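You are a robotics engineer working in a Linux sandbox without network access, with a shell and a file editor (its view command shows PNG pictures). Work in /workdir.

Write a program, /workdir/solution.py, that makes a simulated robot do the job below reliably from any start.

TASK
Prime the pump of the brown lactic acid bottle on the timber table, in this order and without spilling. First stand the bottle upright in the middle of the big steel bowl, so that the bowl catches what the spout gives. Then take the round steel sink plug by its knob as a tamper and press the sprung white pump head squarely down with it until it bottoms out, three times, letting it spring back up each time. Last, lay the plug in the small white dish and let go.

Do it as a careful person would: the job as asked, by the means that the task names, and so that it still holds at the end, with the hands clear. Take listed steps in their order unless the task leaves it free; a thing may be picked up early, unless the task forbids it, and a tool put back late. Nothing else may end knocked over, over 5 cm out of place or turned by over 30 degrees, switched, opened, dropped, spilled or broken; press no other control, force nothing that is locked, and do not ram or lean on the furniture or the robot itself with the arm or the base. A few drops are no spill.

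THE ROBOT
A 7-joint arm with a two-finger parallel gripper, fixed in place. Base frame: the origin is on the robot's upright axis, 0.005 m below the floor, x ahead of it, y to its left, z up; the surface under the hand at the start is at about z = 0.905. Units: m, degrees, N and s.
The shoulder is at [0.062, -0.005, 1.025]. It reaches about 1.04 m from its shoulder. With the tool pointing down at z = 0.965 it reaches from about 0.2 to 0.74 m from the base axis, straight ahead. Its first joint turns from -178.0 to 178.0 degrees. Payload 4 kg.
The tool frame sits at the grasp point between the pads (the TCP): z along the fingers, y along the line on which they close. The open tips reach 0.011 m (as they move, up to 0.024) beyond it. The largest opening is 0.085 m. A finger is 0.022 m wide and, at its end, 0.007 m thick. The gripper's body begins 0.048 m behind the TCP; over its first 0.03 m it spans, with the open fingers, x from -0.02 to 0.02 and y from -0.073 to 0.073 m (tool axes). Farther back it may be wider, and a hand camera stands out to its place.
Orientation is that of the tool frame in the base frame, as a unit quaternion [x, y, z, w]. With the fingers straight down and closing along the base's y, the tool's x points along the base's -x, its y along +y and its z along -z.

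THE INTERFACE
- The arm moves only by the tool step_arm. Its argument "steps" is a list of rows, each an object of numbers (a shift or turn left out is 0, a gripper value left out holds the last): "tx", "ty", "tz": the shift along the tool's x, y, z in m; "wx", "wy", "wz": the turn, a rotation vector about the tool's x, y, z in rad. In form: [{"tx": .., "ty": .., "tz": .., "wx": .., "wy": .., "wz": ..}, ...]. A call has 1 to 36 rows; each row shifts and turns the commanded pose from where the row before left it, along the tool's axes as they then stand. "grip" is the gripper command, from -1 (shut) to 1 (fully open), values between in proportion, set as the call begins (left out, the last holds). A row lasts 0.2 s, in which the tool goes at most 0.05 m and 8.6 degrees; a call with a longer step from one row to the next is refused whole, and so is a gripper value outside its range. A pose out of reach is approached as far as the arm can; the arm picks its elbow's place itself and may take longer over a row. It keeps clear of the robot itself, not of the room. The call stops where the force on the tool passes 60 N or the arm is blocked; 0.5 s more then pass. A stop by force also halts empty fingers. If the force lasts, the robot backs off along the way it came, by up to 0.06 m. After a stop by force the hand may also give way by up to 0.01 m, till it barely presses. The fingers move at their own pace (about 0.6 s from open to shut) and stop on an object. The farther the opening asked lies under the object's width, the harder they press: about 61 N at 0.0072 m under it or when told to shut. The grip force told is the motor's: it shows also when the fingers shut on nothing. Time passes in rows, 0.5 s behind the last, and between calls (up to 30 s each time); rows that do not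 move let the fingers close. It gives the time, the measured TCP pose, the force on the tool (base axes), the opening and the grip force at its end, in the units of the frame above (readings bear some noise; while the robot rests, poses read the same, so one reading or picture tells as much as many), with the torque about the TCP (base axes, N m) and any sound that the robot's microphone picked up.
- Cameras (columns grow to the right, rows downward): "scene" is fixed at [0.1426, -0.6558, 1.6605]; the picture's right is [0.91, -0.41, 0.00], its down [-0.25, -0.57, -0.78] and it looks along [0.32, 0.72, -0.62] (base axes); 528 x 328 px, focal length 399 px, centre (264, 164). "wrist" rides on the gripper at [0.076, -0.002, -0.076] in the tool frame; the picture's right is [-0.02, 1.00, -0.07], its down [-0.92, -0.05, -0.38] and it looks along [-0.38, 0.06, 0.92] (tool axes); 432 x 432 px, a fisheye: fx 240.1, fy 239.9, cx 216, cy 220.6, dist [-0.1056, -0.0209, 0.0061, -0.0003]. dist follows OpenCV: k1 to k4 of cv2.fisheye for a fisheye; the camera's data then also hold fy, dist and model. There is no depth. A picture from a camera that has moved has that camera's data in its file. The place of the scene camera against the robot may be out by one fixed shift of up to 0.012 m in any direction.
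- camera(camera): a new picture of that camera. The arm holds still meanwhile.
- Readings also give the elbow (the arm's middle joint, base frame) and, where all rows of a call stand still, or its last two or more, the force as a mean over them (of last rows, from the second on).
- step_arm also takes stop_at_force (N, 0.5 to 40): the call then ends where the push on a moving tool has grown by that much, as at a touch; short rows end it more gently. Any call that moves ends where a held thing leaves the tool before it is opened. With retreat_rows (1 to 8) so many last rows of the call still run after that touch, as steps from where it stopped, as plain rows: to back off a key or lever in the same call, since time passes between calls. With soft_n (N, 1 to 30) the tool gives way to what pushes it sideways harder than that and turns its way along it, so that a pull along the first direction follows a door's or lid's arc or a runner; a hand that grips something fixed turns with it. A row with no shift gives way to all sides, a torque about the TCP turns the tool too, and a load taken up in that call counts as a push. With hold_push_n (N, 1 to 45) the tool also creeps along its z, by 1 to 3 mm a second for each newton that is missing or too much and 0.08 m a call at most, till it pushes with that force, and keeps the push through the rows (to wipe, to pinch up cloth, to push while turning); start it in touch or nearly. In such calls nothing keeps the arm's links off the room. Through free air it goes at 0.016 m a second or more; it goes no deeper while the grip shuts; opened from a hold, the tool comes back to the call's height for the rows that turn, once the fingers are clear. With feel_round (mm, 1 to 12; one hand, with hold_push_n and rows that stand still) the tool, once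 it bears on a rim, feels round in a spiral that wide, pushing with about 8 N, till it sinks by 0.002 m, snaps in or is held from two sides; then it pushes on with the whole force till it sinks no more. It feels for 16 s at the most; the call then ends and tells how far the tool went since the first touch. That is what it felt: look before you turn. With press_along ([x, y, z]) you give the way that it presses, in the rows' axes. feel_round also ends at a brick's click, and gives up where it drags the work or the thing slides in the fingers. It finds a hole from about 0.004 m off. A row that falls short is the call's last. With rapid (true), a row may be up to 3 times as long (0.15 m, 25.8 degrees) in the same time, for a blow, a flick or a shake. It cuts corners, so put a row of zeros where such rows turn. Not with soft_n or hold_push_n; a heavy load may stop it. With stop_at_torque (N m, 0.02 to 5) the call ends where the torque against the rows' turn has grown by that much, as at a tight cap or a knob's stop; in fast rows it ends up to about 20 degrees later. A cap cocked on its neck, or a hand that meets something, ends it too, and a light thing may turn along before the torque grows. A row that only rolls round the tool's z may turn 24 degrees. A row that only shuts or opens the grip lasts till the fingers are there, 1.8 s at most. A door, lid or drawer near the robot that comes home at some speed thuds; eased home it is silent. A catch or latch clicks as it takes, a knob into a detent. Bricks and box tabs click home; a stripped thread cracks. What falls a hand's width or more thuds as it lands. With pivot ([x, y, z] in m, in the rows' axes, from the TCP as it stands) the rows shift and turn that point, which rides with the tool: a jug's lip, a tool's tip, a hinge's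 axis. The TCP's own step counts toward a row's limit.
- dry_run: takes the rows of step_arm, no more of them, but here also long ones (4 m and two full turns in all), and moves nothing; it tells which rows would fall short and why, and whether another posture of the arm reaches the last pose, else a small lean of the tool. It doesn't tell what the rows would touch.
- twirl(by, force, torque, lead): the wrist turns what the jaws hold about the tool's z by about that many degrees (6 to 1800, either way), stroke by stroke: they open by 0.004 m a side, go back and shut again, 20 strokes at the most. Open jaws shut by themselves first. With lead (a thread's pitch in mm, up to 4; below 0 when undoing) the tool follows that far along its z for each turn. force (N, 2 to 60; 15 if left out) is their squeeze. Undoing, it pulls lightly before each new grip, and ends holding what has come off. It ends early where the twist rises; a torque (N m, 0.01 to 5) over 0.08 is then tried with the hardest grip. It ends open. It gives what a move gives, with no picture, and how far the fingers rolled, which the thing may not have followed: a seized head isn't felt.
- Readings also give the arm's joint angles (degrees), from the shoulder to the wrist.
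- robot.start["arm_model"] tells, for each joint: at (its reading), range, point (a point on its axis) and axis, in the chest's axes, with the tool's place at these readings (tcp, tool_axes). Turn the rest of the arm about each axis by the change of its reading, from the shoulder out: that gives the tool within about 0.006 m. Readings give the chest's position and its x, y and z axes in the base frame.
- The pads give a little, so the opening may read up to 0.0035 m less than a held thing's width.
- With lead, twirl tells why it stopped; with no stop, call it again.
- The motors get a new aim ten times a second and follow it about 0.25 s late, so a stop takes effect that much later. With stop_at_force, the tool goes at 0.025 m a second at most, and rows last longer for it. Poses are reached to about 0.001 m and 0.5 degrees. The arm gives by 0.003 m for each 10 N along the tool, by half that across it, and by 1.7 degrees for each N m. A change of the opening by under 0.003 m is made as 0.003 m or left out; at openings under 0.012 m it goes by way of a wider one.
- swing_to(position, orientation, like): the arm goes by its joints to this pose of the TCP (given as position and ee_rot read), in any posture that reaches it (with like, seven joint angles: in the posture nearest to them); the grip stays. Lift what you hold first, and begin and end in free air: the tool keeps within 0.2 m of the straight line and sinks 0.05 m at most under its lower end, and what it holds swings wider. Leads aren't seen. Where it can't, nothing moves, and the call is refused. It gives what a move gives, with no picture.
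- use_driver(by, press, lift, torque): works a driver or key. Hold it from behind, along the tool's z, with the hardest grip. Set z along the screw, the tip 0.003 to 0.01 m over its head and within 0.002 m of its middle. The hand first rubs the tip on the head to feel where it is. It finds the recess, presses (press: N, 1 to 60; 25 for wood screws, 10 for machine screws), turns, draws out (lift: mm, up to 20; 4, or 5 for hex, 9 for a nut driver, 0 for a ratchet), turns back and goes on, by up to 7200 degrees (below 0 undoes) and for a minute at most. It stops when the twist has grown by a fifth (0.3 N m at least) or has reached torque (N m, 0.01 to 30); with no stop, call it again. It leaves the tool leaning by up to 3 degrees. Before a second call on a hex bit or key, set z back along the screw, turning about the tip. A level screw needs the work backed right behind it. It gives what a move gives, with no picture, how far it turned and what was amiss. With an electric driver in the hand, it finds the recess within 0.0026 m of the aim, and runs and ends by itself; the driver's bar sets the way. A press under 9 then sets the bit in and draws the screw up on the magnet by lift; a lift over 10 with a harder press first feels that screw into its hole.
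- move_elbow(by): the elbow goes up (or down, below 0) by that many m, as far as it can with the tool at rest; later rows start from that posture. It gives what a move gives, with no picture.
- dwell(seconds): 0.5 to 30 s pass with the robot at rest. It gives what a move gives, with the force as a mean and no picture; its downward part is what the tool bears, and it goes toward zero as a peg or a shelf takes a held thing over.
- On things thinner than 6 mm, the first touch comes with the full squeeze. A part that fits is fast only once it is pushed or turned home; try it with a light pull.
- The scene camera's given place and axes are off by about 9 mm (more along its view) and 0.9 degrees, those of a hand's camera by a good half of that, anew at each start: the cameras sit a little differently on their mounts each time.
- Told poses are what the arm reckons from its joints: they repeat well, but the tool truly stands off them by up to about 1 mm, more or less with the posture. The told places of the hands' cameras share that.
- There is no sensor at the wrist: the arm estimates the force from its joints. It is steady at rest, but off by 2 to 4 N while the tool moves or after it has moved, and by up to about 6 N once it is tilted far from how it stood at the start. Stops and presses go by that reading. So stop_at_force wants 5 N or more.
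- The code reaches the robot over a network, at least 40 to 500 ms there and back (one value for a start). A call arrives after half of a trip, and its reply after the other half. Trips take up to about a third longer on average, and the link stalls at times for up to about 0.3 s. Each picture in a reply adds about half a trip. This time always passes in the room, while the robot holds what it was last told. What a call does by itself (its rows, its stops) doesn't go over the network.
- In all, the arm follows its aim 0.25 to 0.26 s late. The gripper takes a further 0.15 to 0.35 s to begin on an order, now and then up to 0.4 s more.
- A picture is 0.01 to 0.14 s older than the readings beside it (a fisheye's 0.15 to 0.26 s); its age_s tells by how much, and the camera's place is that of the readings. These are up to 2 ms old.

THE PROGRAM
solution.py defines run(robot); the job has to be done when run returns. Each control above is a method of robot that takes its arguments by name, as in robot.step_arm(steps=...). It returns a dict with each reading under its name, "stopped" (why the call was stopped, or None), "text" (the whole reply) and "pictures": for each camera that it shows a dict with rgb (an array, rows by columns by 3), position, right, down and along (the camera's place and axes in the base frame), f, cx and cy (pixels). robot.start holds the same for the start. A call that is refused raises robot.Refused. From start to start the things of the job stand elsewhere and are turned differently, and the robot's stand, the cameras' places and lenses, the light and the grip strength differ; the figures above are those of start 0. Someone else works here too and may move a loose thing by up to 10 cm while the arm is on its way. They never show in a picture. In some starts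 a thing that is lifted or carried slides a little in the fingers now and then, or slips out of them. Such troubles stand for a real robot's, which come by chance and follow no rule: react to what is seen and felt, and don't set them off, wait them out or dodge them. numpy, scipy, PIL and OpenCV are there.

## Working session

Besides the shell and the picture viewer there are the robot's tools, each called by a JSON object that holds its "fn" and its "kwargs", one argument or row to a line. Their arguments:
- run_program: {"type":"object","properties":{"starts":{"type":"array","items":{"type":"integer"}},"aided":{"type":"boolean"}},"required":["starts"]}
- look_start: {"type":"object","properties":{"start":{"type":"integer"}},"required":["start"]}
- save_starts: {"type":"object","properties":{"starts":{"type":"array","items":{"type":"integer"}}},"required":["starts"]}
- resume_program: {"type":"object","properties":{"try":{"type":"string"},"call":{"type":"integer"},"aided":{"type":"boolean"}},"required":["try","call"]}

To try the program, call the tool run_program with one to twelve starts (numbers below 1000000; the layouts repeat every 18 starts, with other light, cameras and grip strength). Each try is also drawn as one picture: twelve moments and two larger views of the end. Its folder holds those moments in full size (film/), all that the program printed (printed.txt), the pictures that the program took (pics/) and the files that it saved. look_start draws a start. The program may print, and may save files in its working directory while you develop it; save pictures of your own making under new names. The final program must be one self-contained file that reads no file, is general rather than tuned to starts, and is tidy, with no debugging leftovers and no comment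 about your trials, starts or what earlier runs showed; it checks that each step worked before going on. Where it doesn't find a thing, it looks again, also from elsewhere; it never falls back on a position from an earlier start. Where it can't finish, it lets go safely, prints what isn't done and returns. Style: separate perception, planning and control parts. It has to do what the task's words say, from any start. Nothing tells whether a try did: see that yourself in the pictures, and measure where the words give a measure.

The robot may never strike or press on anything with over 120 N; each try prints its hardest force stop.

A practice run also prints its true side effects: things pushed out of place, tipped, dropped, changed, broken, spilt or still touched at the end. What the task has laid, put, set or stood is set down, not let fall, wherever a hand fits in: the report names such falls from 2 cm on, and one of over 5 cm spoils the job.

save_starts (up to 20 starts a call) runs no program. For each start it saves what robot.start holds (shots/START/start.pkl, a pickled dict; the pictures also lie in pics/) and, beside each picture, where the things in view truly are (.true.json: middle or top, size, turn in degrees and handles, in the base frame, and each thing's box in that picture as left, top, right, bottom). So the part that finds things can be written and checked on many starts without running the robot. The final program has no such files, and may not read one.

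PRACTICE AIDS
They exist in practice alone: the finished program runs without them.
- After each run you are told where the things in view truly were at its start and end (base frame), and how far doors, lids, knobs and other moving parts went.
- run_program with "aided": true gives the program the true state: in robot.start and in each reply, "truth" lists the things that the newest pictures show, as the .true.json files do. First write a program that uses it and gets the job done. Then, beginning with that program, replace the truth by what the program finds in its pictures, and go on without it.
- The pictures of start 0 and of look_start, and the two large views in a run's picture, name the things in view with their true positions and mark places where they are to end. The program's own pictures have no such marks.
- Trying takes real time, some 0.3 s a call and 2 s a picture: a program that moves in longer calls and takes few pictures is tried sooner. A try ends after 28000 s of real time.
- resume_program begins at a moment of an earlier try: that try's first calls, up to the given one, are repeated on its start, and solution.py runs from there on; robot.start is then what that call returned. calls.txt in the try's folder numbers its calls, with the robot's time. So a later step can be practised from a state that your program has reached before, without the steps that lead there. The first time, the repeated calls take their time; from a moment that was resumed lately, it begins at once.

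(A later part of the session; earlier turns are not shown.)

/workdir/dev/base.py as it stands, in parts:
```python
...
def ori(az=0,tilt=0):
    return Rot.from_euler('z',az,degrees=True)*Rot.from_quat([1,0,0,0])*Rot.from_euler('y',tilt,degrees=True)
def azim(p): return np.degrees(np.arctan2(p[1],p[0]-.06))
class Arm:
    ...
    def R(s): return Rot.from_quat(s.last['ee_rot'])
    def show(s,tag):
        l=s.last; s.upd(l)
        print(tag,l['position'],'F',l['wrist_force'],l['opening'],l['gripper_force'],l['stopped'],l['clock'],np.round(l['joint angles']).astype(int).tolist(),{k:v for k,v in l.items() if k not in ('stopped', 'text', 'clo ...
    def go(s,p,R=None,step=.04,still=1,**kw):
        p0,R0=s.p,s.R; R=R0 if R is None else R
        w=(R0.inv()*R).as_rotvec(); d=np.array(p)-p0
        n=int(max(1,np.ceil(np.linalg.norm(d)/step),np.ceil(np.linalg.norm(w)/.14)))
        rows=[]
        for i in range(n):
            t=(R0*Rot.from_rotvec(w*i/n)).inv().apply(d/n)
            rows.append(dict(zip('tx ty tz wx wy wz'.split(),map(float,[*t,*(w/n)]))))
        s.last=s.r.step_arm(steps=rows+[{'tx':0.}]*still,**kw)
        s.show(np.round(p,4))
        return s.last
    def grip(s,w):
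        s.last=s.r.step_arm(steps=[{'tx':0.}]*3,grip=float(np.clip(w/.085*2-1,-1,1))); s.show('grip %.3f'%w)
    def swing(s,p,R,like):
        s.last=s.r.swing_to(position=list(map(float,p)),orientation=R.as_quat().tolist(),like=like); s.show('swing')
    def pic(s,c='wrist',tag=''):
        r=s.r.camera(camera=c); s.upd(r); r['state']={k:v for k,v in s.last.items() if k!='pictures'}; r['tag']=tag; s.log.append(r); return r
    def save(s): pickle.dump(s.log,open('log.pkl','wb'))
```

View /workdir/dev/z.png

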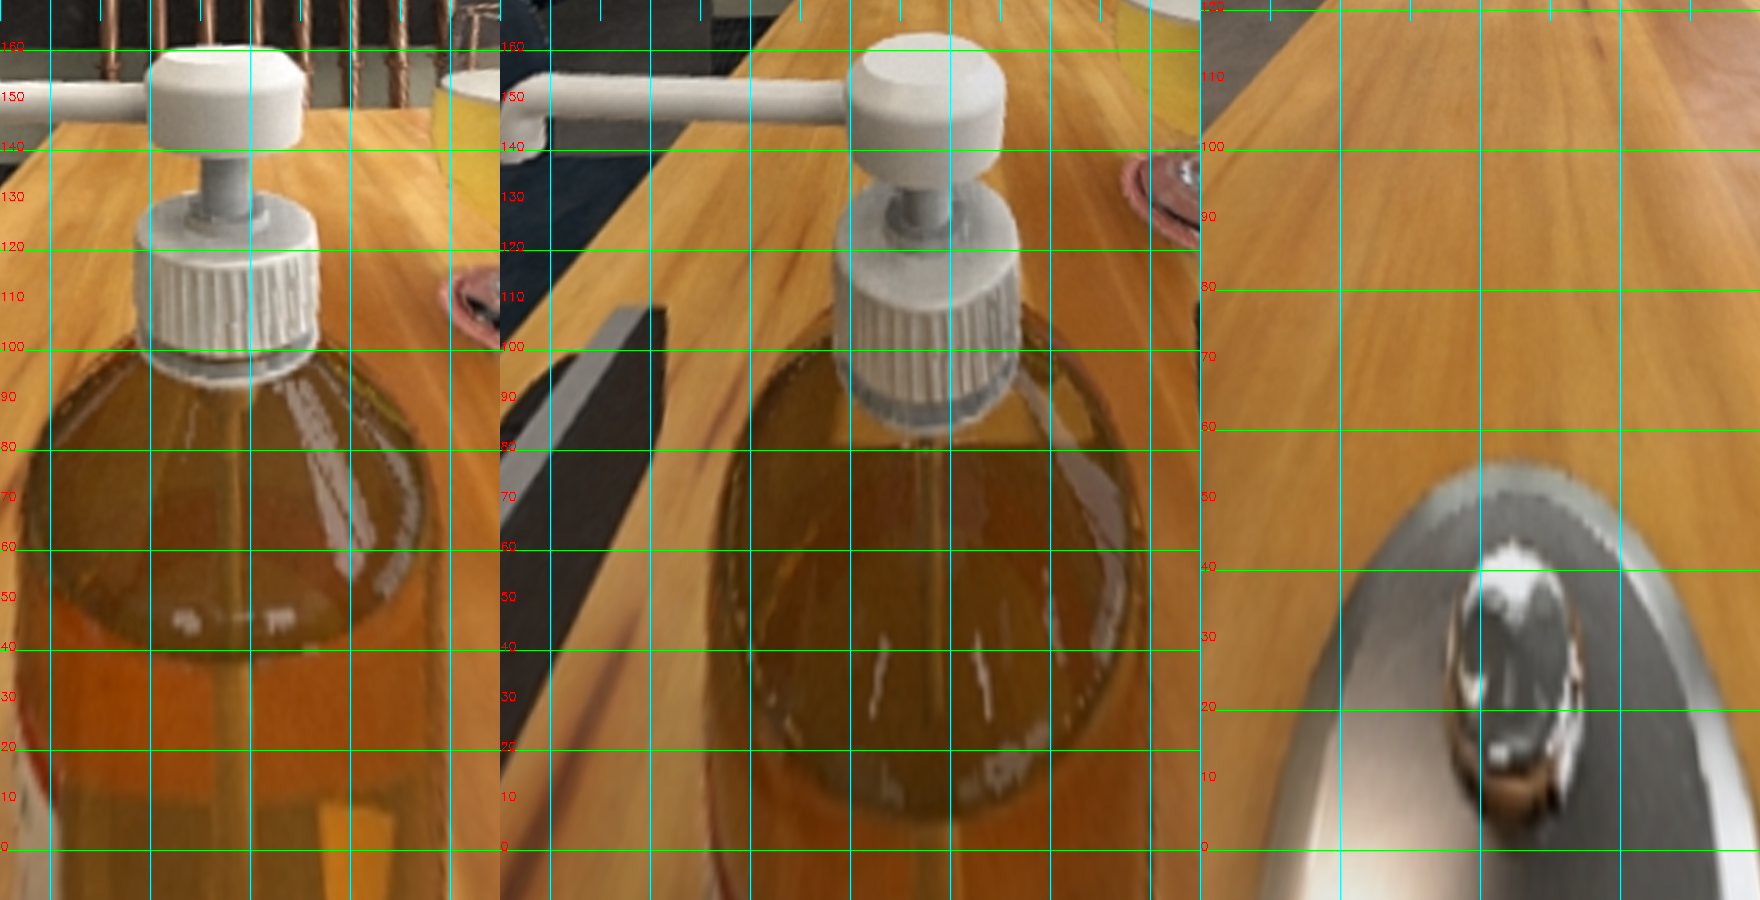

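View /workdir/dev/z2.png

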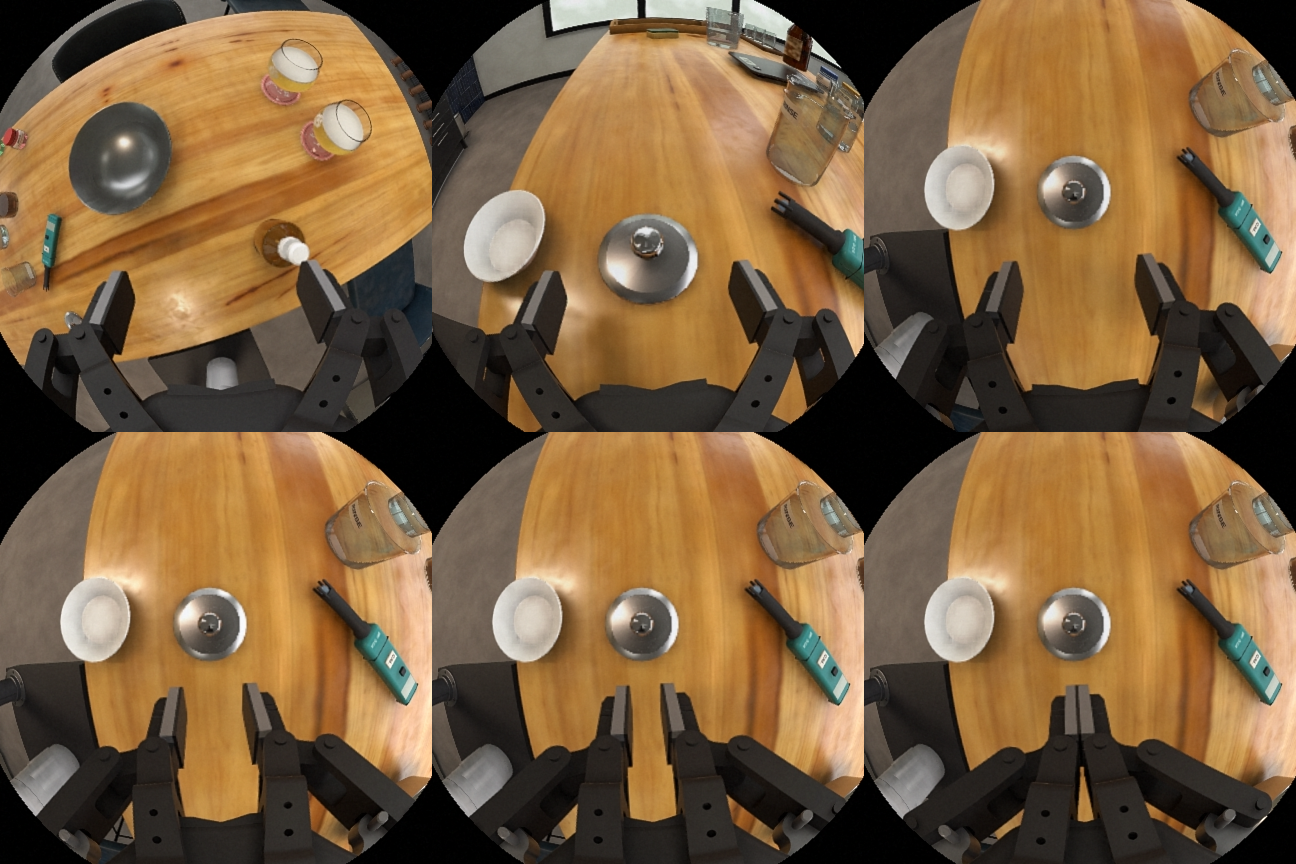

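```bash
cd /workdir; cat dev/base.py > solution.py; cat >> solution.py <<'EOF'
def run(robot):
    a=Arm(robot); T=a.T; TL=20
    p=np.array([.5,a.p[1],1.25])
    a.swing(p,ori(azim(p),TL),[azim(p),10,0,70,0,80,0])
    def B(): return np.array(T['acid pump']['handles'][0])
    z0=T['plug']['foot_top_z'][0]
    for k in range(3):
        b=B(); R=ori(azim(b),TL); c=np.array([b[0],b[1],z0+.116]); g=c-R.apply([0,0,.012])
        a.go(g+[0,0,.09],R); a.pic()
        if np.linalg.norm(B()-b)>.003: continue
        a.go(g,R,step=.02); a.pic()
        if np.linalg.norm(B()-b)<.003: break
        a.go(g+[0,0,.09],R)
    a.go(g,R); a.grip(0); a.pic()
    a.go(g+[0,0,.115],R,step=.02); a.pic(); print(T['lactic acid bottle'])
    w=np.array(T['kitchen bowl']['top']); R=ori(azim(w),TL); g=w+[0,0,.116]-R.apply([0,0,.012])
    a.go(g+[0,0,.11],R,step=.025); a.pic()
    a.go(g+[0,0,.012],R,step=.02); a.pic(); print(T['lactic acid bottle'])
    a.go(g-[0,0,.012],R,step=.003,still=0,stop_at_force=6); print(a.last['text'])
    a.grip(.085); a.go(g+[0,0,.09],R,step=.02); a.pic(); print(T['lactic acid bottle'])
    def P(): return np.array(T['plug']['handles'][0])
    b=P(); a.go([b[0],b[1],a.p[2]],ori(azim(b),TL)); a.grip(.05)
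    for k in range(3):
        b=P(); R=ori(azim(b),TL); g=b-R.apply([0,0,.0155])
        a.go(g+[0,0,.06],R); a.pic()
        if np.linalg.norm(P()-b)>.003: continue
        a.go(g,R,step=.02); a.pic()
        if np.linalg.norm(P()-b)<.003: break
        a.go(g+[0,0,.06],R)
    a.go(g,R); a.grip(0); a.pic()
    a.go([g[0],g[1],z0+.24],R); a.pic(); print(T['plug'])
    b=B(); R=ori(azim(b),TL); g=b+[0,0,.0225]-R.apply([0,0,.0155])
    a.go([g[0],g[1],z0+.24],R); a.pic()
    a.go(g+[0,0,.005],R,step=.01); a.pic()
    d=R.inv().apply([0,0,-.002])
    for i in range(22):
        a.last=robot.step_arm(steps=[dict(tx=d[0],ty=d[1],tz=d[2]),{'tx':0},{'tx':0}]); a.show('press'); a.pic()
        print('   ',T['acid pump']['now'],T['plug']['centre'],T['plug']['tilt'],T['lactic acid bottle']['tilt'])
        if abs(a.last['wrist_force'][2])>45 or a.last['stopped']: break
    a.go([g[0],g[1],z0+.24],R,step=.02); a.pic(); print(T['plug'])
    b=np.array(T['weighing dish']['centre']); R=ori(azim(b),TL); g=np.array([b[0],b[1],z0+.0225])-R.apply([0,0,.0155])
    a.go([g[0],g[1],z0+.24],R); a.pic()
    a.go(g+[0,0,.1],R); a.pic()
    a.go(g+[0,0,.03],R); a.pic()
    a.go(g,R,step=.003,still=0,stop_at_force=5);  a.pic(); print(T['plug'])
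    a.grip(.04); a.go(g+[0,0,.1],R); a.pic(); print(T['plug'])
    a.save()
EOF
```

```text
(no output)
```

{"fn": "run_program", "kwargs": {
  "starts": [1],
  "aided": true
}}

```text
start 1: the program ran to its end; ended at 98 s after 90 calls; force stops 0; side effects: acid pump was pressed out of turn; picture: runs/004_start1/film.png
truly, at the start (base frame, m): lactic acid bottle middle [0.543, -0.171, 0.955], turned -89.0 degrees; kitchen bowl top [0.734, 0.012, 0.9], turned -180.0 degrees; plug middle [0.401, 0.202, 0.909], turned -66.0 degrees; acid pump middle [0.528, -0.172, 1.041], slid to -0.0 (shut 0.0, open 0.013); weighing dish middle [0.434, 0.481, 0.908], turned 71.0 degrees; acid pump collar middle [0.543, -0.171, 0.962], turned -89.0 degrees
truly, at the end (base frame, m): lactic acid bottle middle [0.543, -0.169, 0.955], turned -89.0 degrees; kitchen bowl top [0.734, 0.012, 0.9], turned -180.0 degrees; plug middle [0.433, 0.481, 0.928], turned -54.0 degrees; acid pump middle [0.528, -0.169, 1.041], slid to -0.0 (shut 0.0, open 0.013); weighing dish middle [0.433, 0.481, 0.908], turned 71.0 degrees; rinse beaker middle [0.611, 0.443, 0.944], turned -146.0 degrees; calibration key middle [0.686, 0.335, 0.921], slid to -0.0 (shut 0.0, open 0.002); pH meter middle [0.671, 0.326, 0.908], turned -148.0 degrees; pH meter switch middle [0.707, 0.354, 0.922], slid to 0.0 (shut 0.0, open 0.008); water beaker middle [0.761, 0.512, 0.944], turned -111.0 degrees; kitchen scale tare button middle [0.7, 0.739, 0.915], slid to -0.0 (shut 0.0, open 0.002); teaspoon middle [0.796, 0.631, 0.903], turned 129.0 degrees
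truly, parts that move: acid pump slides from 0 (shut) to 13 (open) mm: -0 at the start, -0 to 13 on the way, -0 at the end; calibration key slides from 0 (shut) to 2 (open) mm: -0 at the start, -0 to -0 on the way, -0 at the end; pH meter switch slides from 0 (shut) to 8 (open) mm: 0 at the start, 0 to 0 on the way, 0 at the end; kitchen scale tare button slides from 0 (shut) to 2 (open) mm: -0 at the start, -0 to -0 on the way, -0 at the end
-9, 12, 14, 92, -5, 55, 4] {'mean force': [-0.44, 0.9, 24.94]}
    0.0109 [0.544, -0.168, 1.054] 0 0
press [0.5393, -0.1671, 1.073] F [0.9, 0.0, 25.9] 0.0205 26.9 None 77.6 [-8, 12, 14, 92, -5, 54, 4] {'mean force': [0.96, -0.08, 25.85]}
    0.0114 [0.544, -0.168, 1.053] 0 0
press [0.5394, -0.167, 1.0726] F [0.0, -0.7, 27.2] 0.0205 27.3 None 79.0 [-8, 12, 14, 92, -5, 54, 4] {'mean force': [-0.03, -0.68, 27.17]}
    0.0121 [0.544, -0.168, 1.052] 0 0
press [0.5393, -0.167, 1.0716] F [-0.9, 0.9, 29.1] 0.0205 26.6 None 80.5 [-8, 12, 14, 92, -5, 54, 4] {'mean force': [-0.92, 0.88, 29.05]}
    0.013 [0.544, -0.168, 1.051] 0 0
press [0.5394, -0.1669, 1.0716] F [-2.4, 0.2, 31.8] 0.0205 26.4 None 82.0 [-8, 12, 14, 92, -5, 54, 4] {'mean force': [-2.41, 0.27, 31.79]}
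    0.013 [0.544, -0.168, 1.051] 0 0
[ 0.538  -0.1672  1.136 ] [0.5372, -0.1671, 1.1126] F [-0.2, -0.1, -0.7] 0.0205 26.7 None 83.9 [-9, 13, 14, 82, -4, 67, 4] {}
{'name': 'plug', 'centre': [0.541, -0.167, 1.092], 'size': [0.068, 0.068, 0.027], 'yaw': -121.0, 'tilt': 2, 'foot_top_z': [1.077, 1.107], 'handles': [[0.541, -0.167, 1.101]]}
[0.4307 0.4768 1.136 ] [0.4325, 0.477, 1.1355] F [0.1, -0.4, -0.3] 0.0205 26.5 None 88.4 [42, 27, -19, 59, 11, 75, -6] {}
[0.4307 0.4768 1.0331] [0.4312, 0.4763, 1.0336] F [0.1, -0.2, 0.0] 0.0205 26.3 None 90.1 [41, 29, -19, 76, 12, 57, -8] {}
[0.4307 0.4768 0.9631] [0.4304, 0.4769, 0.963] F [1.2, 0.4, 0.3] 0.0202 26.6 None 91.6 [41, 32, -17, 84, 14, 46, -10] {}
[0.4307 0.4768 0.9331] [0.4312, 0.4774, 0.9497] F [-0.3, -0.7, 1.8] 0.0202 27.2 stopped in row 7: the force on the tool changed by as much as was asked; the commanded pose now lies on the row's line, as far along as the tool got 93.9 [42, 33, -17, 85, 14, 44, -11] {'stopped in row 7': "the force on the tool changed by as much as was asked; the commanded pose now lies on the row's line, as far along as the tool got"}
{'name': 'plug', 'centre': [0.433, 0.481, 0.928], 'size': [0.068, 0.068, 0.027], 'yaw': -54.0, 'tilt': 0, 'foot_top_z': [0.915, 0.942], 'handles': [[0.433, 0.481, 0.937]]}
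grip 0.040 [0.4311, 0.4773, 0.9497] F [-0.4, -0.6, 1.2] 0.0396 0.0 None 95.8 [42, 33, -17, 85, 14, 44, -11] {'mean force': [-0.35, -0.65, 1.25]}
[0.4307 0.4768 1.0331] [0.4304, 0.4763, 1.0332] F [0.7, -0.5, 0.2] 0.0396 0.1 None 97.2 [41, 29, -18, 76, 12, 57, -8] {}
{'name': 'plug', 'centre': [0.433, 0.481, 0.928], 'size': [0.068, 0.068, 0.027], 'yaw': -54.0, 'tilt': 0, 'foot_top_z': [0.915, 0.942], 'handles': [[0.433, 0.481, 0.937]]}
```

```bash
cd /workdir; cut -c1-210 runs/004_start1/printed.txt | sed "s/'mean force'//" | grep -v '^chest\|^elbow\|^joint'
```

```text
swing [0.5001, -0.0093, 1.2503] F [-0.9, 1.2, 1.1] 0.0853 0.0 None 8.6 [1, 5, 3, 67, 0, 88, 1] {}
[ 0.5391 -0.1696  1.1133] [0.5384, -0.1712, 1.1119] F [-0.4, 0.4, 0.5] 0.0853 0.1 None 10.6 [-11, 12, 11, 84, -4, 64, 3] {}
[ 0.5391 -0.1696  1.0233] [0.5383, -0.1699, 1.0235] F [-0.7, 0.2, 0.2] 0.0853 0.0 None 12.7 [-11, 15, 11, 97, -4, 49, 4] {}
[ 0.5391 -0.1696  1.0233] [0.54, -0.1693, 1.0244] F [-0.3, 0.9, -0.3] 0.0853 0.0 None 14.0 [-12, 15, 11, 97, -5, 48, 4] {}
grip 0.000 [0.5396, -0.1696, 1.0243] F [-0.1, 0.4, 0.4] 0.0356 26.6 None 16.4 [-11, 15, 11, 97, -5, 48, 4] {: [-0.17, 0.45, 0.3]}
[ 0.5391 -0.1696  1.1383] [0.5392, -0.1689, 1.1091] F [-0.3, -0.3, -0.3] 0.0 20.3 stopped in row 5: the held thing left the tool; the commanded pose is now the measured one 18.2 [-11, 12, 11, 84, -3, 64, 3] {'s
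{'name': 'lactic acid bottle', 'centre': [0.543, -0.169, 0.955], 'size': [0.08, 0.08, 0.119], 'yaw': -89.0, 'tilt': 0, 'foot_top_z': [0.896, 1.015]}
[0.7299 0.0119 1.1373] [0.7305, 0.0127, 1.1366] F [0.2, -1.0, 0.4] 0.0 21.4 None 21.5 [2, 38, 4, 39, -3, 83, 1] {}
[0.7299 0.0119 1.0393] [0.7297, 0.0113, 1.0402] F [-0.7, 0.9, 1.9] 0.0 20.7 None 23.6 [2, 37, 4, 59, -3, 64, 2] {}
{'name': 'lactic acid bottle', 'centre': [0.543, -0.169, 0.955], 'size': [0.08, 0.08, 0.119], 'yaw': -89.0, 'tilt': 0, 'foot_top_z': [0.896, 1.015]}
[0.7299 0.0119 1.0153] [0.7301, 0.013, 1.0146] F [0.1, 0.3, 0.5] 0.0 21.1 None 26.2 [3, 37, 4, 63, -3, 60, 2] {}
clock: 26.2
position: [0.7301, 0.013, 1.0146]
ee_rot: [0.985, 0.008, 0.173, -0.001]
wrist_force: [0.1, 0.3, 0.5]
ft_torque: [-0.03, 0.08, -0.01]
opening: 0.0
gripper_force: 21.1
grip 0.085 [0.7301, 0.0128, 1.0147] F [0.1, 0.2, 0.5] 0.085 0.1 None 28.3 [3, 37, 4, 63, -3, 60, 2] {: [0.08, 0.25, 0.55]}
[0.7299 0.0119 1.1173] [0.729, 0.0113, 1.1172] F [0.3, -0.1, 0.9] 0.085 0.1 None 30.4 [2, 37, 4, 45, -3, 78, 1] {}
{'name': 'lactic acid bottle', 'centre': [0.543, -0.169, 0.955], 'size': [0.08, 0.08, 0.119], 'yaw': -89.0, 'tilt': 0, 'foot_top_z': [0.896, 1.015]}
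[0.401  0.202  1.1172] [0.4007, 0.2005, 1.1172] F [0.6, -0.1, -0.6] 0.085 0.1 None 33.6 [18, -3, -11, 100, -2, 63, 2] {}
grip 0.050 [0.401, 0.2004, 1.1173] F [0.6, -0.1, -0.5] 0.05 0.0 None 35.5 [18, -3, -11, 100, -2, 63, 2] {: [0.58, -0.14, -0.55]}
[0.3964 0.1993 0.9926] [0.3965, 0.1996, 0.9923] F [0.2, 0.5, 1.2] 0.05 0.0 None 37.1 [18, 3, -13, 119, 1, 39, -1] {}
[0.3964 0.1993 0.9326] [0.3961, 0.1996, 0.9323] F [-0.3, -0.3, -0.1] 0.05 0.0 None 38.8 [20, 9, -12, 125, 5, 26, -5] {}
[0.3964 0.1993 0.9326] [0.3971, 0.1989, 0.9325] F [-1.3, 0.0, -0.2] 0.05 0.1 None 40.1 [19, 9, -12, 125, 5, 26, -4] {}
grip 0.000 [0.397, 0.199, 0.9324] F [-0.7, -0.2, 0.4] 0.0209 27.2 None 41.9 [20, 9, -12, 125, 5, 26, -5] {: [-0.91, -0.15, 0.22]}
[0.3964 0.1993 1.136 ] [0.3958, 0.1978, 1.1365] F [-0.5, 0.5, -0.4] 0.0209 27.1 None 44.2 [17, -4, -12, 97, -1, 67, 1] {}
{'name': 'plug', 'centre': [0.4, 0.201, 1.111], 'size': [0.068, 0.068, 0.027], 'yaw': -66.0, 'tilt': 0, 'foot_top_z': [1.097, 1.125], 'handles': [[0.4, 0.201, 1.12]]}
[ 0.538  -0.1672  1.136 ] [0.5396, -0.1672, 1.1339] F [0.5, 1.1, 0.2] 0.0209 27.1 None 47.3 [-8, 12, 14, 80, -4, 68, 3] {}
[ 0.538  -0.1672  1.0931] [0.5375, -0.1659, 1.0924] F [-0.4, 0.6, -0.1] 0.0209 26.7 None 49.4 [-8, 12, 14, 88, -4, 61, 4] {}
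press [0.5374, -0.1662, 1.0909] F [-0.3, -0.1, 0.4] 0.0209 26.6 None 50.9 [-8, 12, 14, 88, -4, 60, 4] {: [-0.29, -0.09, 0.37]}
    -0.0 [0.542, -0.167, 1.065] 0 0
press [0.5375, -0.1661, 1.0897] F [-0.2, -0.4, 2.4] 0.0209 26.7 None 52.4 [-8, 12, 14, 88, -4, 60, 4] {: [-0.41, -0.33, 2.18]}
    0.0006 [0.542, -0.167, 1.064] 0 0
press [0.5374, -0.1661, 1.0886] F [-0.1, -0.6, 3.6] 0.0209 26.7 None 53.8 [-8, 12, 14, 88, -4, 60, 4] {: [-0.2, -0.58, 3.58]}
    0.0014 [0.542, -0.167, 1.063] 0 0
press [0.5374, -0.1662, 1.0879] F [-0.9, 0.3, 5.6] 0.0209 26.9 None 55.3 [-8, 12, 14, 88, -4, 60, 4] {: [-0.9, 0.37, 5.55]}
    0.0023 [0.542, -0.167, 1.062] 0 0
press [0.5375, -0.1661, 1.0868] F [-1.5, 0.8, 7.4] 0.0209 26.8 None 56.8 [-8, 12, 14, 89, -4, 59, 4] {: [-1.51, 0.87, 7.37]}
    0.0031 [0.542, -0.167, 1.062] 0 0
press [0.5376, -0.1663, 1.0863] F [-1.4, 1.0, 8.6] 0.0209 27.0 None 58.3 [-8, 12, 14, 89, -4, 59, 4] {: [-1.47, 1.04, 8.62]}
    0.0037 [0.543, -0.167, 1.061] 0 0
press [0.5377, -0.1663, 1.0855] F [-1.6, 1.0, 10.1] 0.0209 26.9 None 59.8 [-8, 12, 14, 89, -4, 59, 4] {: [-1.6, 1.06, 10.12]}
    0.0044 [0.543, -0.167, 1.06] 0 0
press [0.5379, -0.1665, 1.0846] F [-1.0, 1.2, 12.7] 0.0209 26.8 None 61.3 [-8, 12, 14, 89, -4, 59, 4] {: [-0.69, 1.08, 12.56]}
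    0.0052 [0.543, -0.167, 1.059] 0 0
press [0.5376, -0.1664, 1.0841] F [0.3, 0.8, 14.6] 0.0209 26.9 None 62.7 [-8, 12, 14, 90, -4, 58, 4] {: [0.19, 0.81, 14.6]}
    0.0061 [0.543, -0.167, 1.058] 0 0
press [0.5378, -0.1666, 1.0832] F [0.2, 1.0, 16.0] 0.0209 26.6 None 64.2 [-8, 12, 14, 90, -4, 58, 4] {: [0.15, 0.93, 16.1]}
    0.0067 [0.543, -0.167, 1.058] 0 0
press [0.5379, -0.1664, 1.0824] F [-0.9, 0.9, 18.0] 0.0209 26.7 None 65.7 [-8, 12, 14, 90, -4, 58, 4] {: [-0.92, 0.9, 17.95]}
    0.0075 [0.543, -0.167, 1.057] 0 0
press [0.5381, -0.1664, 1.0818] F [-1.5, 1.0, 19.6] 0.0209 27.2 None 67.2 [-8, 12, 14, 90, -4, 57, 4] {: [-1.61, 1.02, 19.58]}
    0.0081 [0.543, -0.167, 1.056] 0 0
press [0.5385, -0.1666, 1.0807] F [-2.2, 0.7, 20.8] 0.0209 27.0 None 68.7 [-8, 12, 14, 90, -5, 57, 4] {: [-2.27, 0.76, 20.83]}
    0.0091 [0.544, -0.167, 1.055] 0 0
press [0.5384, -0.1663, 1.0802] F [0.2, -0.2, 22.5] 0.0209 26.5 None 70.2 [-8, 12, 14, 91, -4, 56, 4] {: [0.1, -0.18, 22.52]}
    0.0096 [0.544, -0.167, 1.055] 0 0
press [0.5388, -0.1666, 1.0788] F [0.8, 0.6, 24.0] 0.0209 26.4 None 71.7 [-8, 12, 14, 91, -4, 56, 4] {: [0.62, 0.51, 23.97]}
    0.01 [0.544, -0.167, 1.054] 0 0
press [0.5389, -0.1668, 1.0774] F [0.8, 0.3, 24.3] 0.0209 26.7 None 73.1 [-8, 12, 14, 91, -5, 56, 4] {: [0.64, 0.33, 24.46]}
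    0.0106 [0.544, -0.167, 1.054] 0 0
press [0.5391, -0.1669, 1.0761] F [-0.2, 1.1, 25.8] 0.0205 27.1 None 74.6 [-8, 12, 14, 92, -5, 55, 4] {: [-0.34, 1.08, 25.93]}
    0.0109 [0.544, -0.167, 1.053] 0 0
press [0.5395, -0.1671, 1.0739] F [-0.2, 0.5, 24.6] 0.0205 26.5 None 76.1 [-9, 12, 14, 92, -5, 55, 4] {: [-0.44, 0.9, 24.94]}
    0.0109 [0.544, -0.168, 1.054] 0 0
press [0.5393, -0.1671, 1.073] F [0.9, 0.0, 25.9] 0.0205 26.9 None 77.6 [-8, 12, 14, 92, -5, 54, 4] {: [0.96, -0.08, 25.85]}
    0.0114 [0.544, -0.168, 1.053] 0 0
press [0.5394, -0.167, 1.0726] F [0.0, -0.7, 27.2] 0.0205 27.3 None 79.0 [-8, 12, 14, 92, -5, 54, 4] {: [-0.03, -0.68, 27.17]}
    0.0121 [0.544, -0.168, 1.052] 0 0
press [0.5393, -0.167, 1.0716] F [-0.9, 0.9, 29.1] 0.0205 26.6 None 80.5 [-8, 12, 14, 92, -5, 54, 4] {: [-0.92, 0.88, 29.05]}
    0.013 [0.544, -0.168, 1.051] 0 0
press [0.5394, -0.1669, 1.0716] F [-2.4, 0.2, 31.8] 0.0205 26.4 None 82.0 [-8, 12, 14, 92, -5, 54, 4] {: [-2.41, 0.27, 31.79]}
    0.013 [0.544, -0.168, 1.051] 0 0
[ 0.538  -0.1672  1.136 ] [0.5372, -0.1671, 1.1126] F [-0.2, -0.1, -0.7] 0.0205 26.7 None 83.9 [-9, 13, 14, 82, -4, 67, 4] {}
{'name': 'plug', 'centre': [0.541, -0.167, 1.092], 'size': [0.068, 0.068, 0.027], 'yaw': -121.0, 'tilt': 2, 'foot_top_z': [1.077, 1.107], 'handles': [[0.541, -0.167, 1.101]]}
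[0.4307 0.4768 1.136 ] [0.4325, 0.477, 1.1355] F [0.1, -0.4, -0.3] 0.0205 26.5 None 88.4 [42, 27, -19, 59, 11, 75, -6] {}
[0.4307 0.4768 1.0331] [0.4312, 0.4763, 1.0336] F [0.1, -0.2, 0.0] 0.0205 26.3 None 90.1 [41, 29, -19, 76, 12, 57, -8] {}
[0.4307 0.4768 0.9631] [0.4304, 0.4769, 0.963] F [1.2, 0.4, 0.3] 0.0202 26.6 None 91.6 [41, 32, -17, 84, 14, 46, -10] {}
[0.4307 0.4768 0.9331] [0.4312, 0.4774, 0.9497] F [-0.3, -0.7, 1.8] 0.0202 27.2 stopped in row 7: the force on the tool changed by as much as was asked; the commanded pose now lies on the row's line, as far alo
{'name': 'plug', 'centre': [0.433, 0.481, 0.928], 'size': [0.068, 0.068, 0.027], 'yaw': -54.0, 'tilt': 0, 'foot_top_z': [0.915, 0.942], 'handles': [[0.433, 0.481, 0.937]]}
grip 0.040 [0.4311, 0.4773, 0.9497] F [-0.4, -0.6, 1.2] 0.0396 0.0 None 95.8 [42, 33, -17, 85, 14, 44, -11] {: [-0.35, -0.65, 1.25]}
[0.4307 0.4768 1.0331] [0.4304, 0.4763, 1.0332] F [0.7, -0.5, 0.2] 0.0396 0.1 None 97.2 [41, 29, -18, 76, 12, 57, -8] {}
{'name': 'plug', 'centre': [0.433, 0.481, 0.928], 'size': [0.068, 0.068, 0.027], 'yaw': -54.0, 'tilt': 0, 'foot_top_z': [0.915, 0.942], 'handles': [[0.433, 0.481, 0.937]]}
```

```bash
cd /workdir; cat > dev/sheet.py <<'EOF'
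import pickle,numpy as np,cv2,sys,glob
L=pickle.load(open(glob.glob(f'runs/{sys.argv[1]}*/log.pkl')[0],'rb'))
idx=[int(x) for x in sys.argv[2].split(',')] if len(sys.argv)>2 else range(len(L))
I=[]
for i in idx:
    a=list(L[i]['pictures'].values())[0]['rgb'][...,::-1].copy(); a=cv2.resize(a,(432,432)); cv2.putText(a,f"{i} {L[i].get('tag','')}",(3,15),0,.5,(0,255,0),1); I.append(a)
while len(I)%4: I.append(I[0]*0)
cv2.imwrite('dev/z.png',np.vstack([np.hstack(I[r:r+4]) for r in range(0,len(I),4)]))
print(len(L))
EOF
python3 dev/sheet.py 004 0,1,2,3,7,8,9,11,12,-5,-3,-1
```

```text
41
```

View /workdir/dev/z.png

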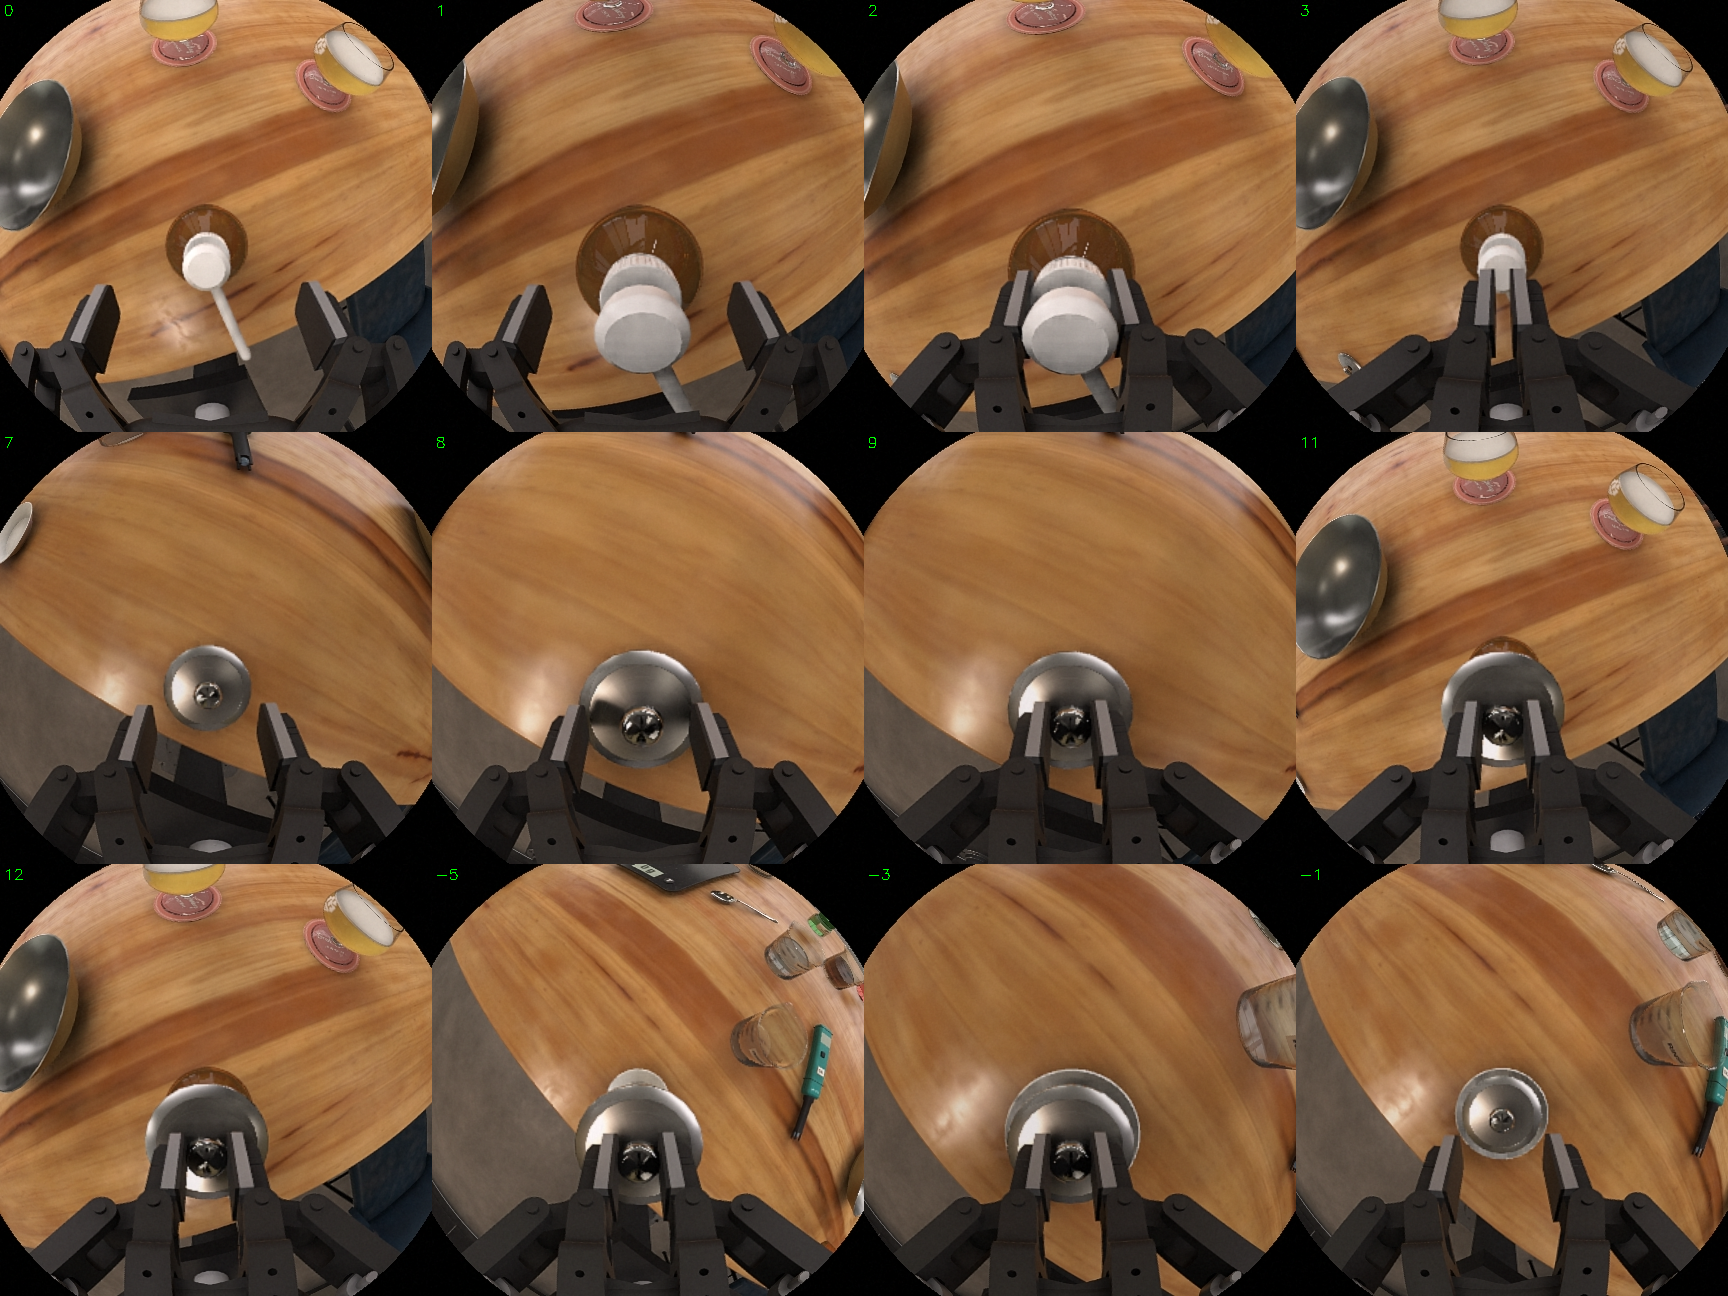

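```bash
cd /workdir; python3 - <<'EOF'
s=open('dev/base.py').read()
s=s.replace("p0,R0=s.p,s.R; R=R0","p0,R0=s.cp,s.cR; R=R0").replace("        s.show(np.round(p,4))\n","        s.show(np.round(p,4))\n        s.cp,s.cR=(s.p,s.R) if s.last['stopped'] or 'short' in s.last['text'] else (np.array(p,float),R)\n")
s=s.replace("s.show('swing')","s.show('swing'); s.cp,s.cR=s.p,s.R")
s=s.replace("def save(s): pickle.dump(s.log,open('log.pkl','wb'))","def save(s): pickle.dump(s.log,open('log.pkl','wb')); open('out.txt','w').write('\\n'.join(OUT))")
s+="OUT=[]\ndef print(*a): OUT.append(' '.join(map(str,a)))\n"
open('dev/base.py','w').write(s)
EOF
cat > dev/aided2.py <<'EOF'
def run(robot):
    a=Arm(robot)
    try: job(robot,a)
    finally: a.save()
def job(robot,a):
    T=a.T; TL=20; Z=np.array([0,0,1.])
    cam=a.R.inv().apply(robot.start['pictures']['wrist']['position']-a.p)
    for i,az in enumerate((50,25,0,-25)):
        p=np.array([.06+.34*np.cos(np.radians(az)),.34*np.sin(np.radians(az)),1.26])
        if i==0: a.swing(p,ori(az,TL),[az,0,0,70,0,85,0])
        a.go(p,ori(az,TL)); a.pic(tag='survey')
    def B(): return np.array(T['acid pump']['handles'][0])
    def W(): return np.array(T['kitchen bowl']['top'])
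    def P(): return np.array(T['plug']['handles'][0])
    def D(): return np.array(T['weighing dish']['centre'])
    z0=T['plug']['foot_top_z'][0]
    w=W(); R=ori(azim(w),TL); a.go(w+Z*.34-R.apply(cam),R); a.pic(tag='bowl')
    for dy,tl,roll,h in ((0,20,0,.24),(50,20,20,.18),(0,0,0,.16),(-60,20,-20,.18),(0,45,0,.17)):
        b=B(); R=ori(azim(b)+dy,tl)*Rot.from_euler('x',roll,degrees=True)
        a.go(b+Z*h-R.apply(cam),R); a.pic(tag='cal')
    for att in range(5):
        b=B(); R=ori(azim(b),TL); g=np.array([b[0],b[1],z0+.116])-R.apply([0,0,.012]); ok=True
        for h in (.09,.05,.025,0):
            a.go(g+Z*h,R,step=.02); a.pic(tag='bottle')
            if np.linalg.norm(B()-b)>.003: ok=False; print('EVENT bottle moved at',h,B()-b); break
        if not ok: a.go(g+Z*.09,R); continue
        a.grip(0); a.pic(tag='bottle held')
        for h in (.02,.04,.06,.115):
            r=a.go(g+Z*h,R,step=.01); a.pic(tag='bottle held'); print(T['lactic acid bottle'])
            if r['stopped'] or r['opening']<.033: ok=False; print('EVENT bottle lost at',h); break
        if ok: break
        a.grip(.085); a.go(g+Z*.09,R); a.pic(tag='bottle')
    else: return
    for att in range(3):
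        w=W(); R=ori(azim(w),TL); g=w+Z*.116-R.apply([0,0,.012]); ok=True
        for h in (.11,.06,.015):
            a.go(g+Z*h,R,step=.015); a.pic(tag='bottle over bowl'); print(T['lactic acid bottle'])
            if a.last['opening']<.03: print('EVENT lost on carry'); return
            if np.linalg.norm(W()-w)>.003: ok=False; print('EVENT bowl moved at',h,W()-w); break
        if ok: break
        a.go(g+Z*.11,R)
    a.go(g-Z*.012,R,step=.002,still=0,stop_at_force=6); a.pic(tag='bottle over bowl'); print(T['lactic acid bottle'])
    a.grip(.085); a.go(g+Z*.09,R,step=.02); a.pic(tag='bottle in bowl'); print(T['lactic acid bottle'])
    b=P(); a.go([b[0],b[1],a.p[2]],ori(azim(b),TL)); a.pic(tag='plug')
    for att in range(5):
        a.grip(.05)
        b=P(); R=ori(azim(b),TL); g=b-R.apply([0,0,.0125]); ok=True
        for h in (.1,.05,.025,0):
            a.go(g+Z*h,R,step=.02); a.pic(tag='plug')
            if np.linalg.norm(P()-b)>.003: ok=False; print('EVENT plug moved at',h,P()-b); break
        if not ok: a.go(g+Z*.1,R); continue
        a.grip(0); a.pic(tag='plug held')
        for h in (.02,.04,.06,.21):
            r=a.go(g+Z*h,R,step=.01 if h<.1 else .02); a.pic(tag='plug held'); print(T['plug'])
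            if r['stopped'] or r['opening']<.015: ok=False; print('EVENT plug lost at',h); break
        if ok: break
        a.grip(.05); a.go(g+Z*.1,R); a.pic(tag='plug')
    else: return
    for k in range(3):
        b=B(); R=ori(azim(b),TL); g=b+Z*.0225-R.apply([0,0,.0125]); out=ori(azim(b)).apply([1,0,0])
        a.go(g+Z*.04-out*.09,R,step=.02); a.pic(tag='pump peek'); print(T['plug'],T['acid pump']['now'])
        if a.last['opening']<.015: print('EVENT plug lost on carry'); return
        a.go(g+Z*.025,R,step=.02); a.go(g+Z*.003,R,step=.01)
        H=[]
        for i in range(40):
            a.go(a.cp-Z*(.008 if i<2 else .003),R,still=2); H.append((a.p[2],a.last['wrist_force'][2]))
            if H[-1][1]>52 or a.last['stopped'] or any(H[-1][1]-f>5 and z-H[-1][0]<.0005 for z,f in H): break
        a.pic(tag='pressed'); print('PRESS',H[-1],round(g[2]-H[-1][0],4),T['acid pump']['now'],T['plug']['centre'],T['plug']['tilt'],T['lactic acid bottle']['tilt'],a.last['gripper_force'])
        a.go(g+Z*.025,R,step=.01)
    a.go(g+Z*.04-out*.09,R,step=.02); a.pic(tag='pump peek'); print(T['plug'])
    for att in range(3):
        b=D(); R=ori(azim(b),TL); g=np.array([b[0],b[1],z0+.0225+.019])-R.apply([0,0,.0125]); out=ori(azim(b)).apply([1,0,0]); ok=True
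        for h,bk in ((.18,.11),(.1,.1),(.04,.04),(.015,0)):
            a.go(g+Z*h-out*bk,R,step=.02); a.pic(tag='dish peek')
            if np.linalg.norm(D()-b)>.003: ok=False; print('EVENT dish moved at',h,D()-b); break
        if ok: break
    print(T['plug'])
    a.go(g-Z*.02,R,step=.002,still=0,stop_at_force=5)
    a.grip(.05); a.go(g+Z*.08,R); a.grip(.085); a.pic(tag='done'); print(T['plug'])
EOF
cat dev/base.py dev/aided2.py > solution.py
```

```text
(no output)
```

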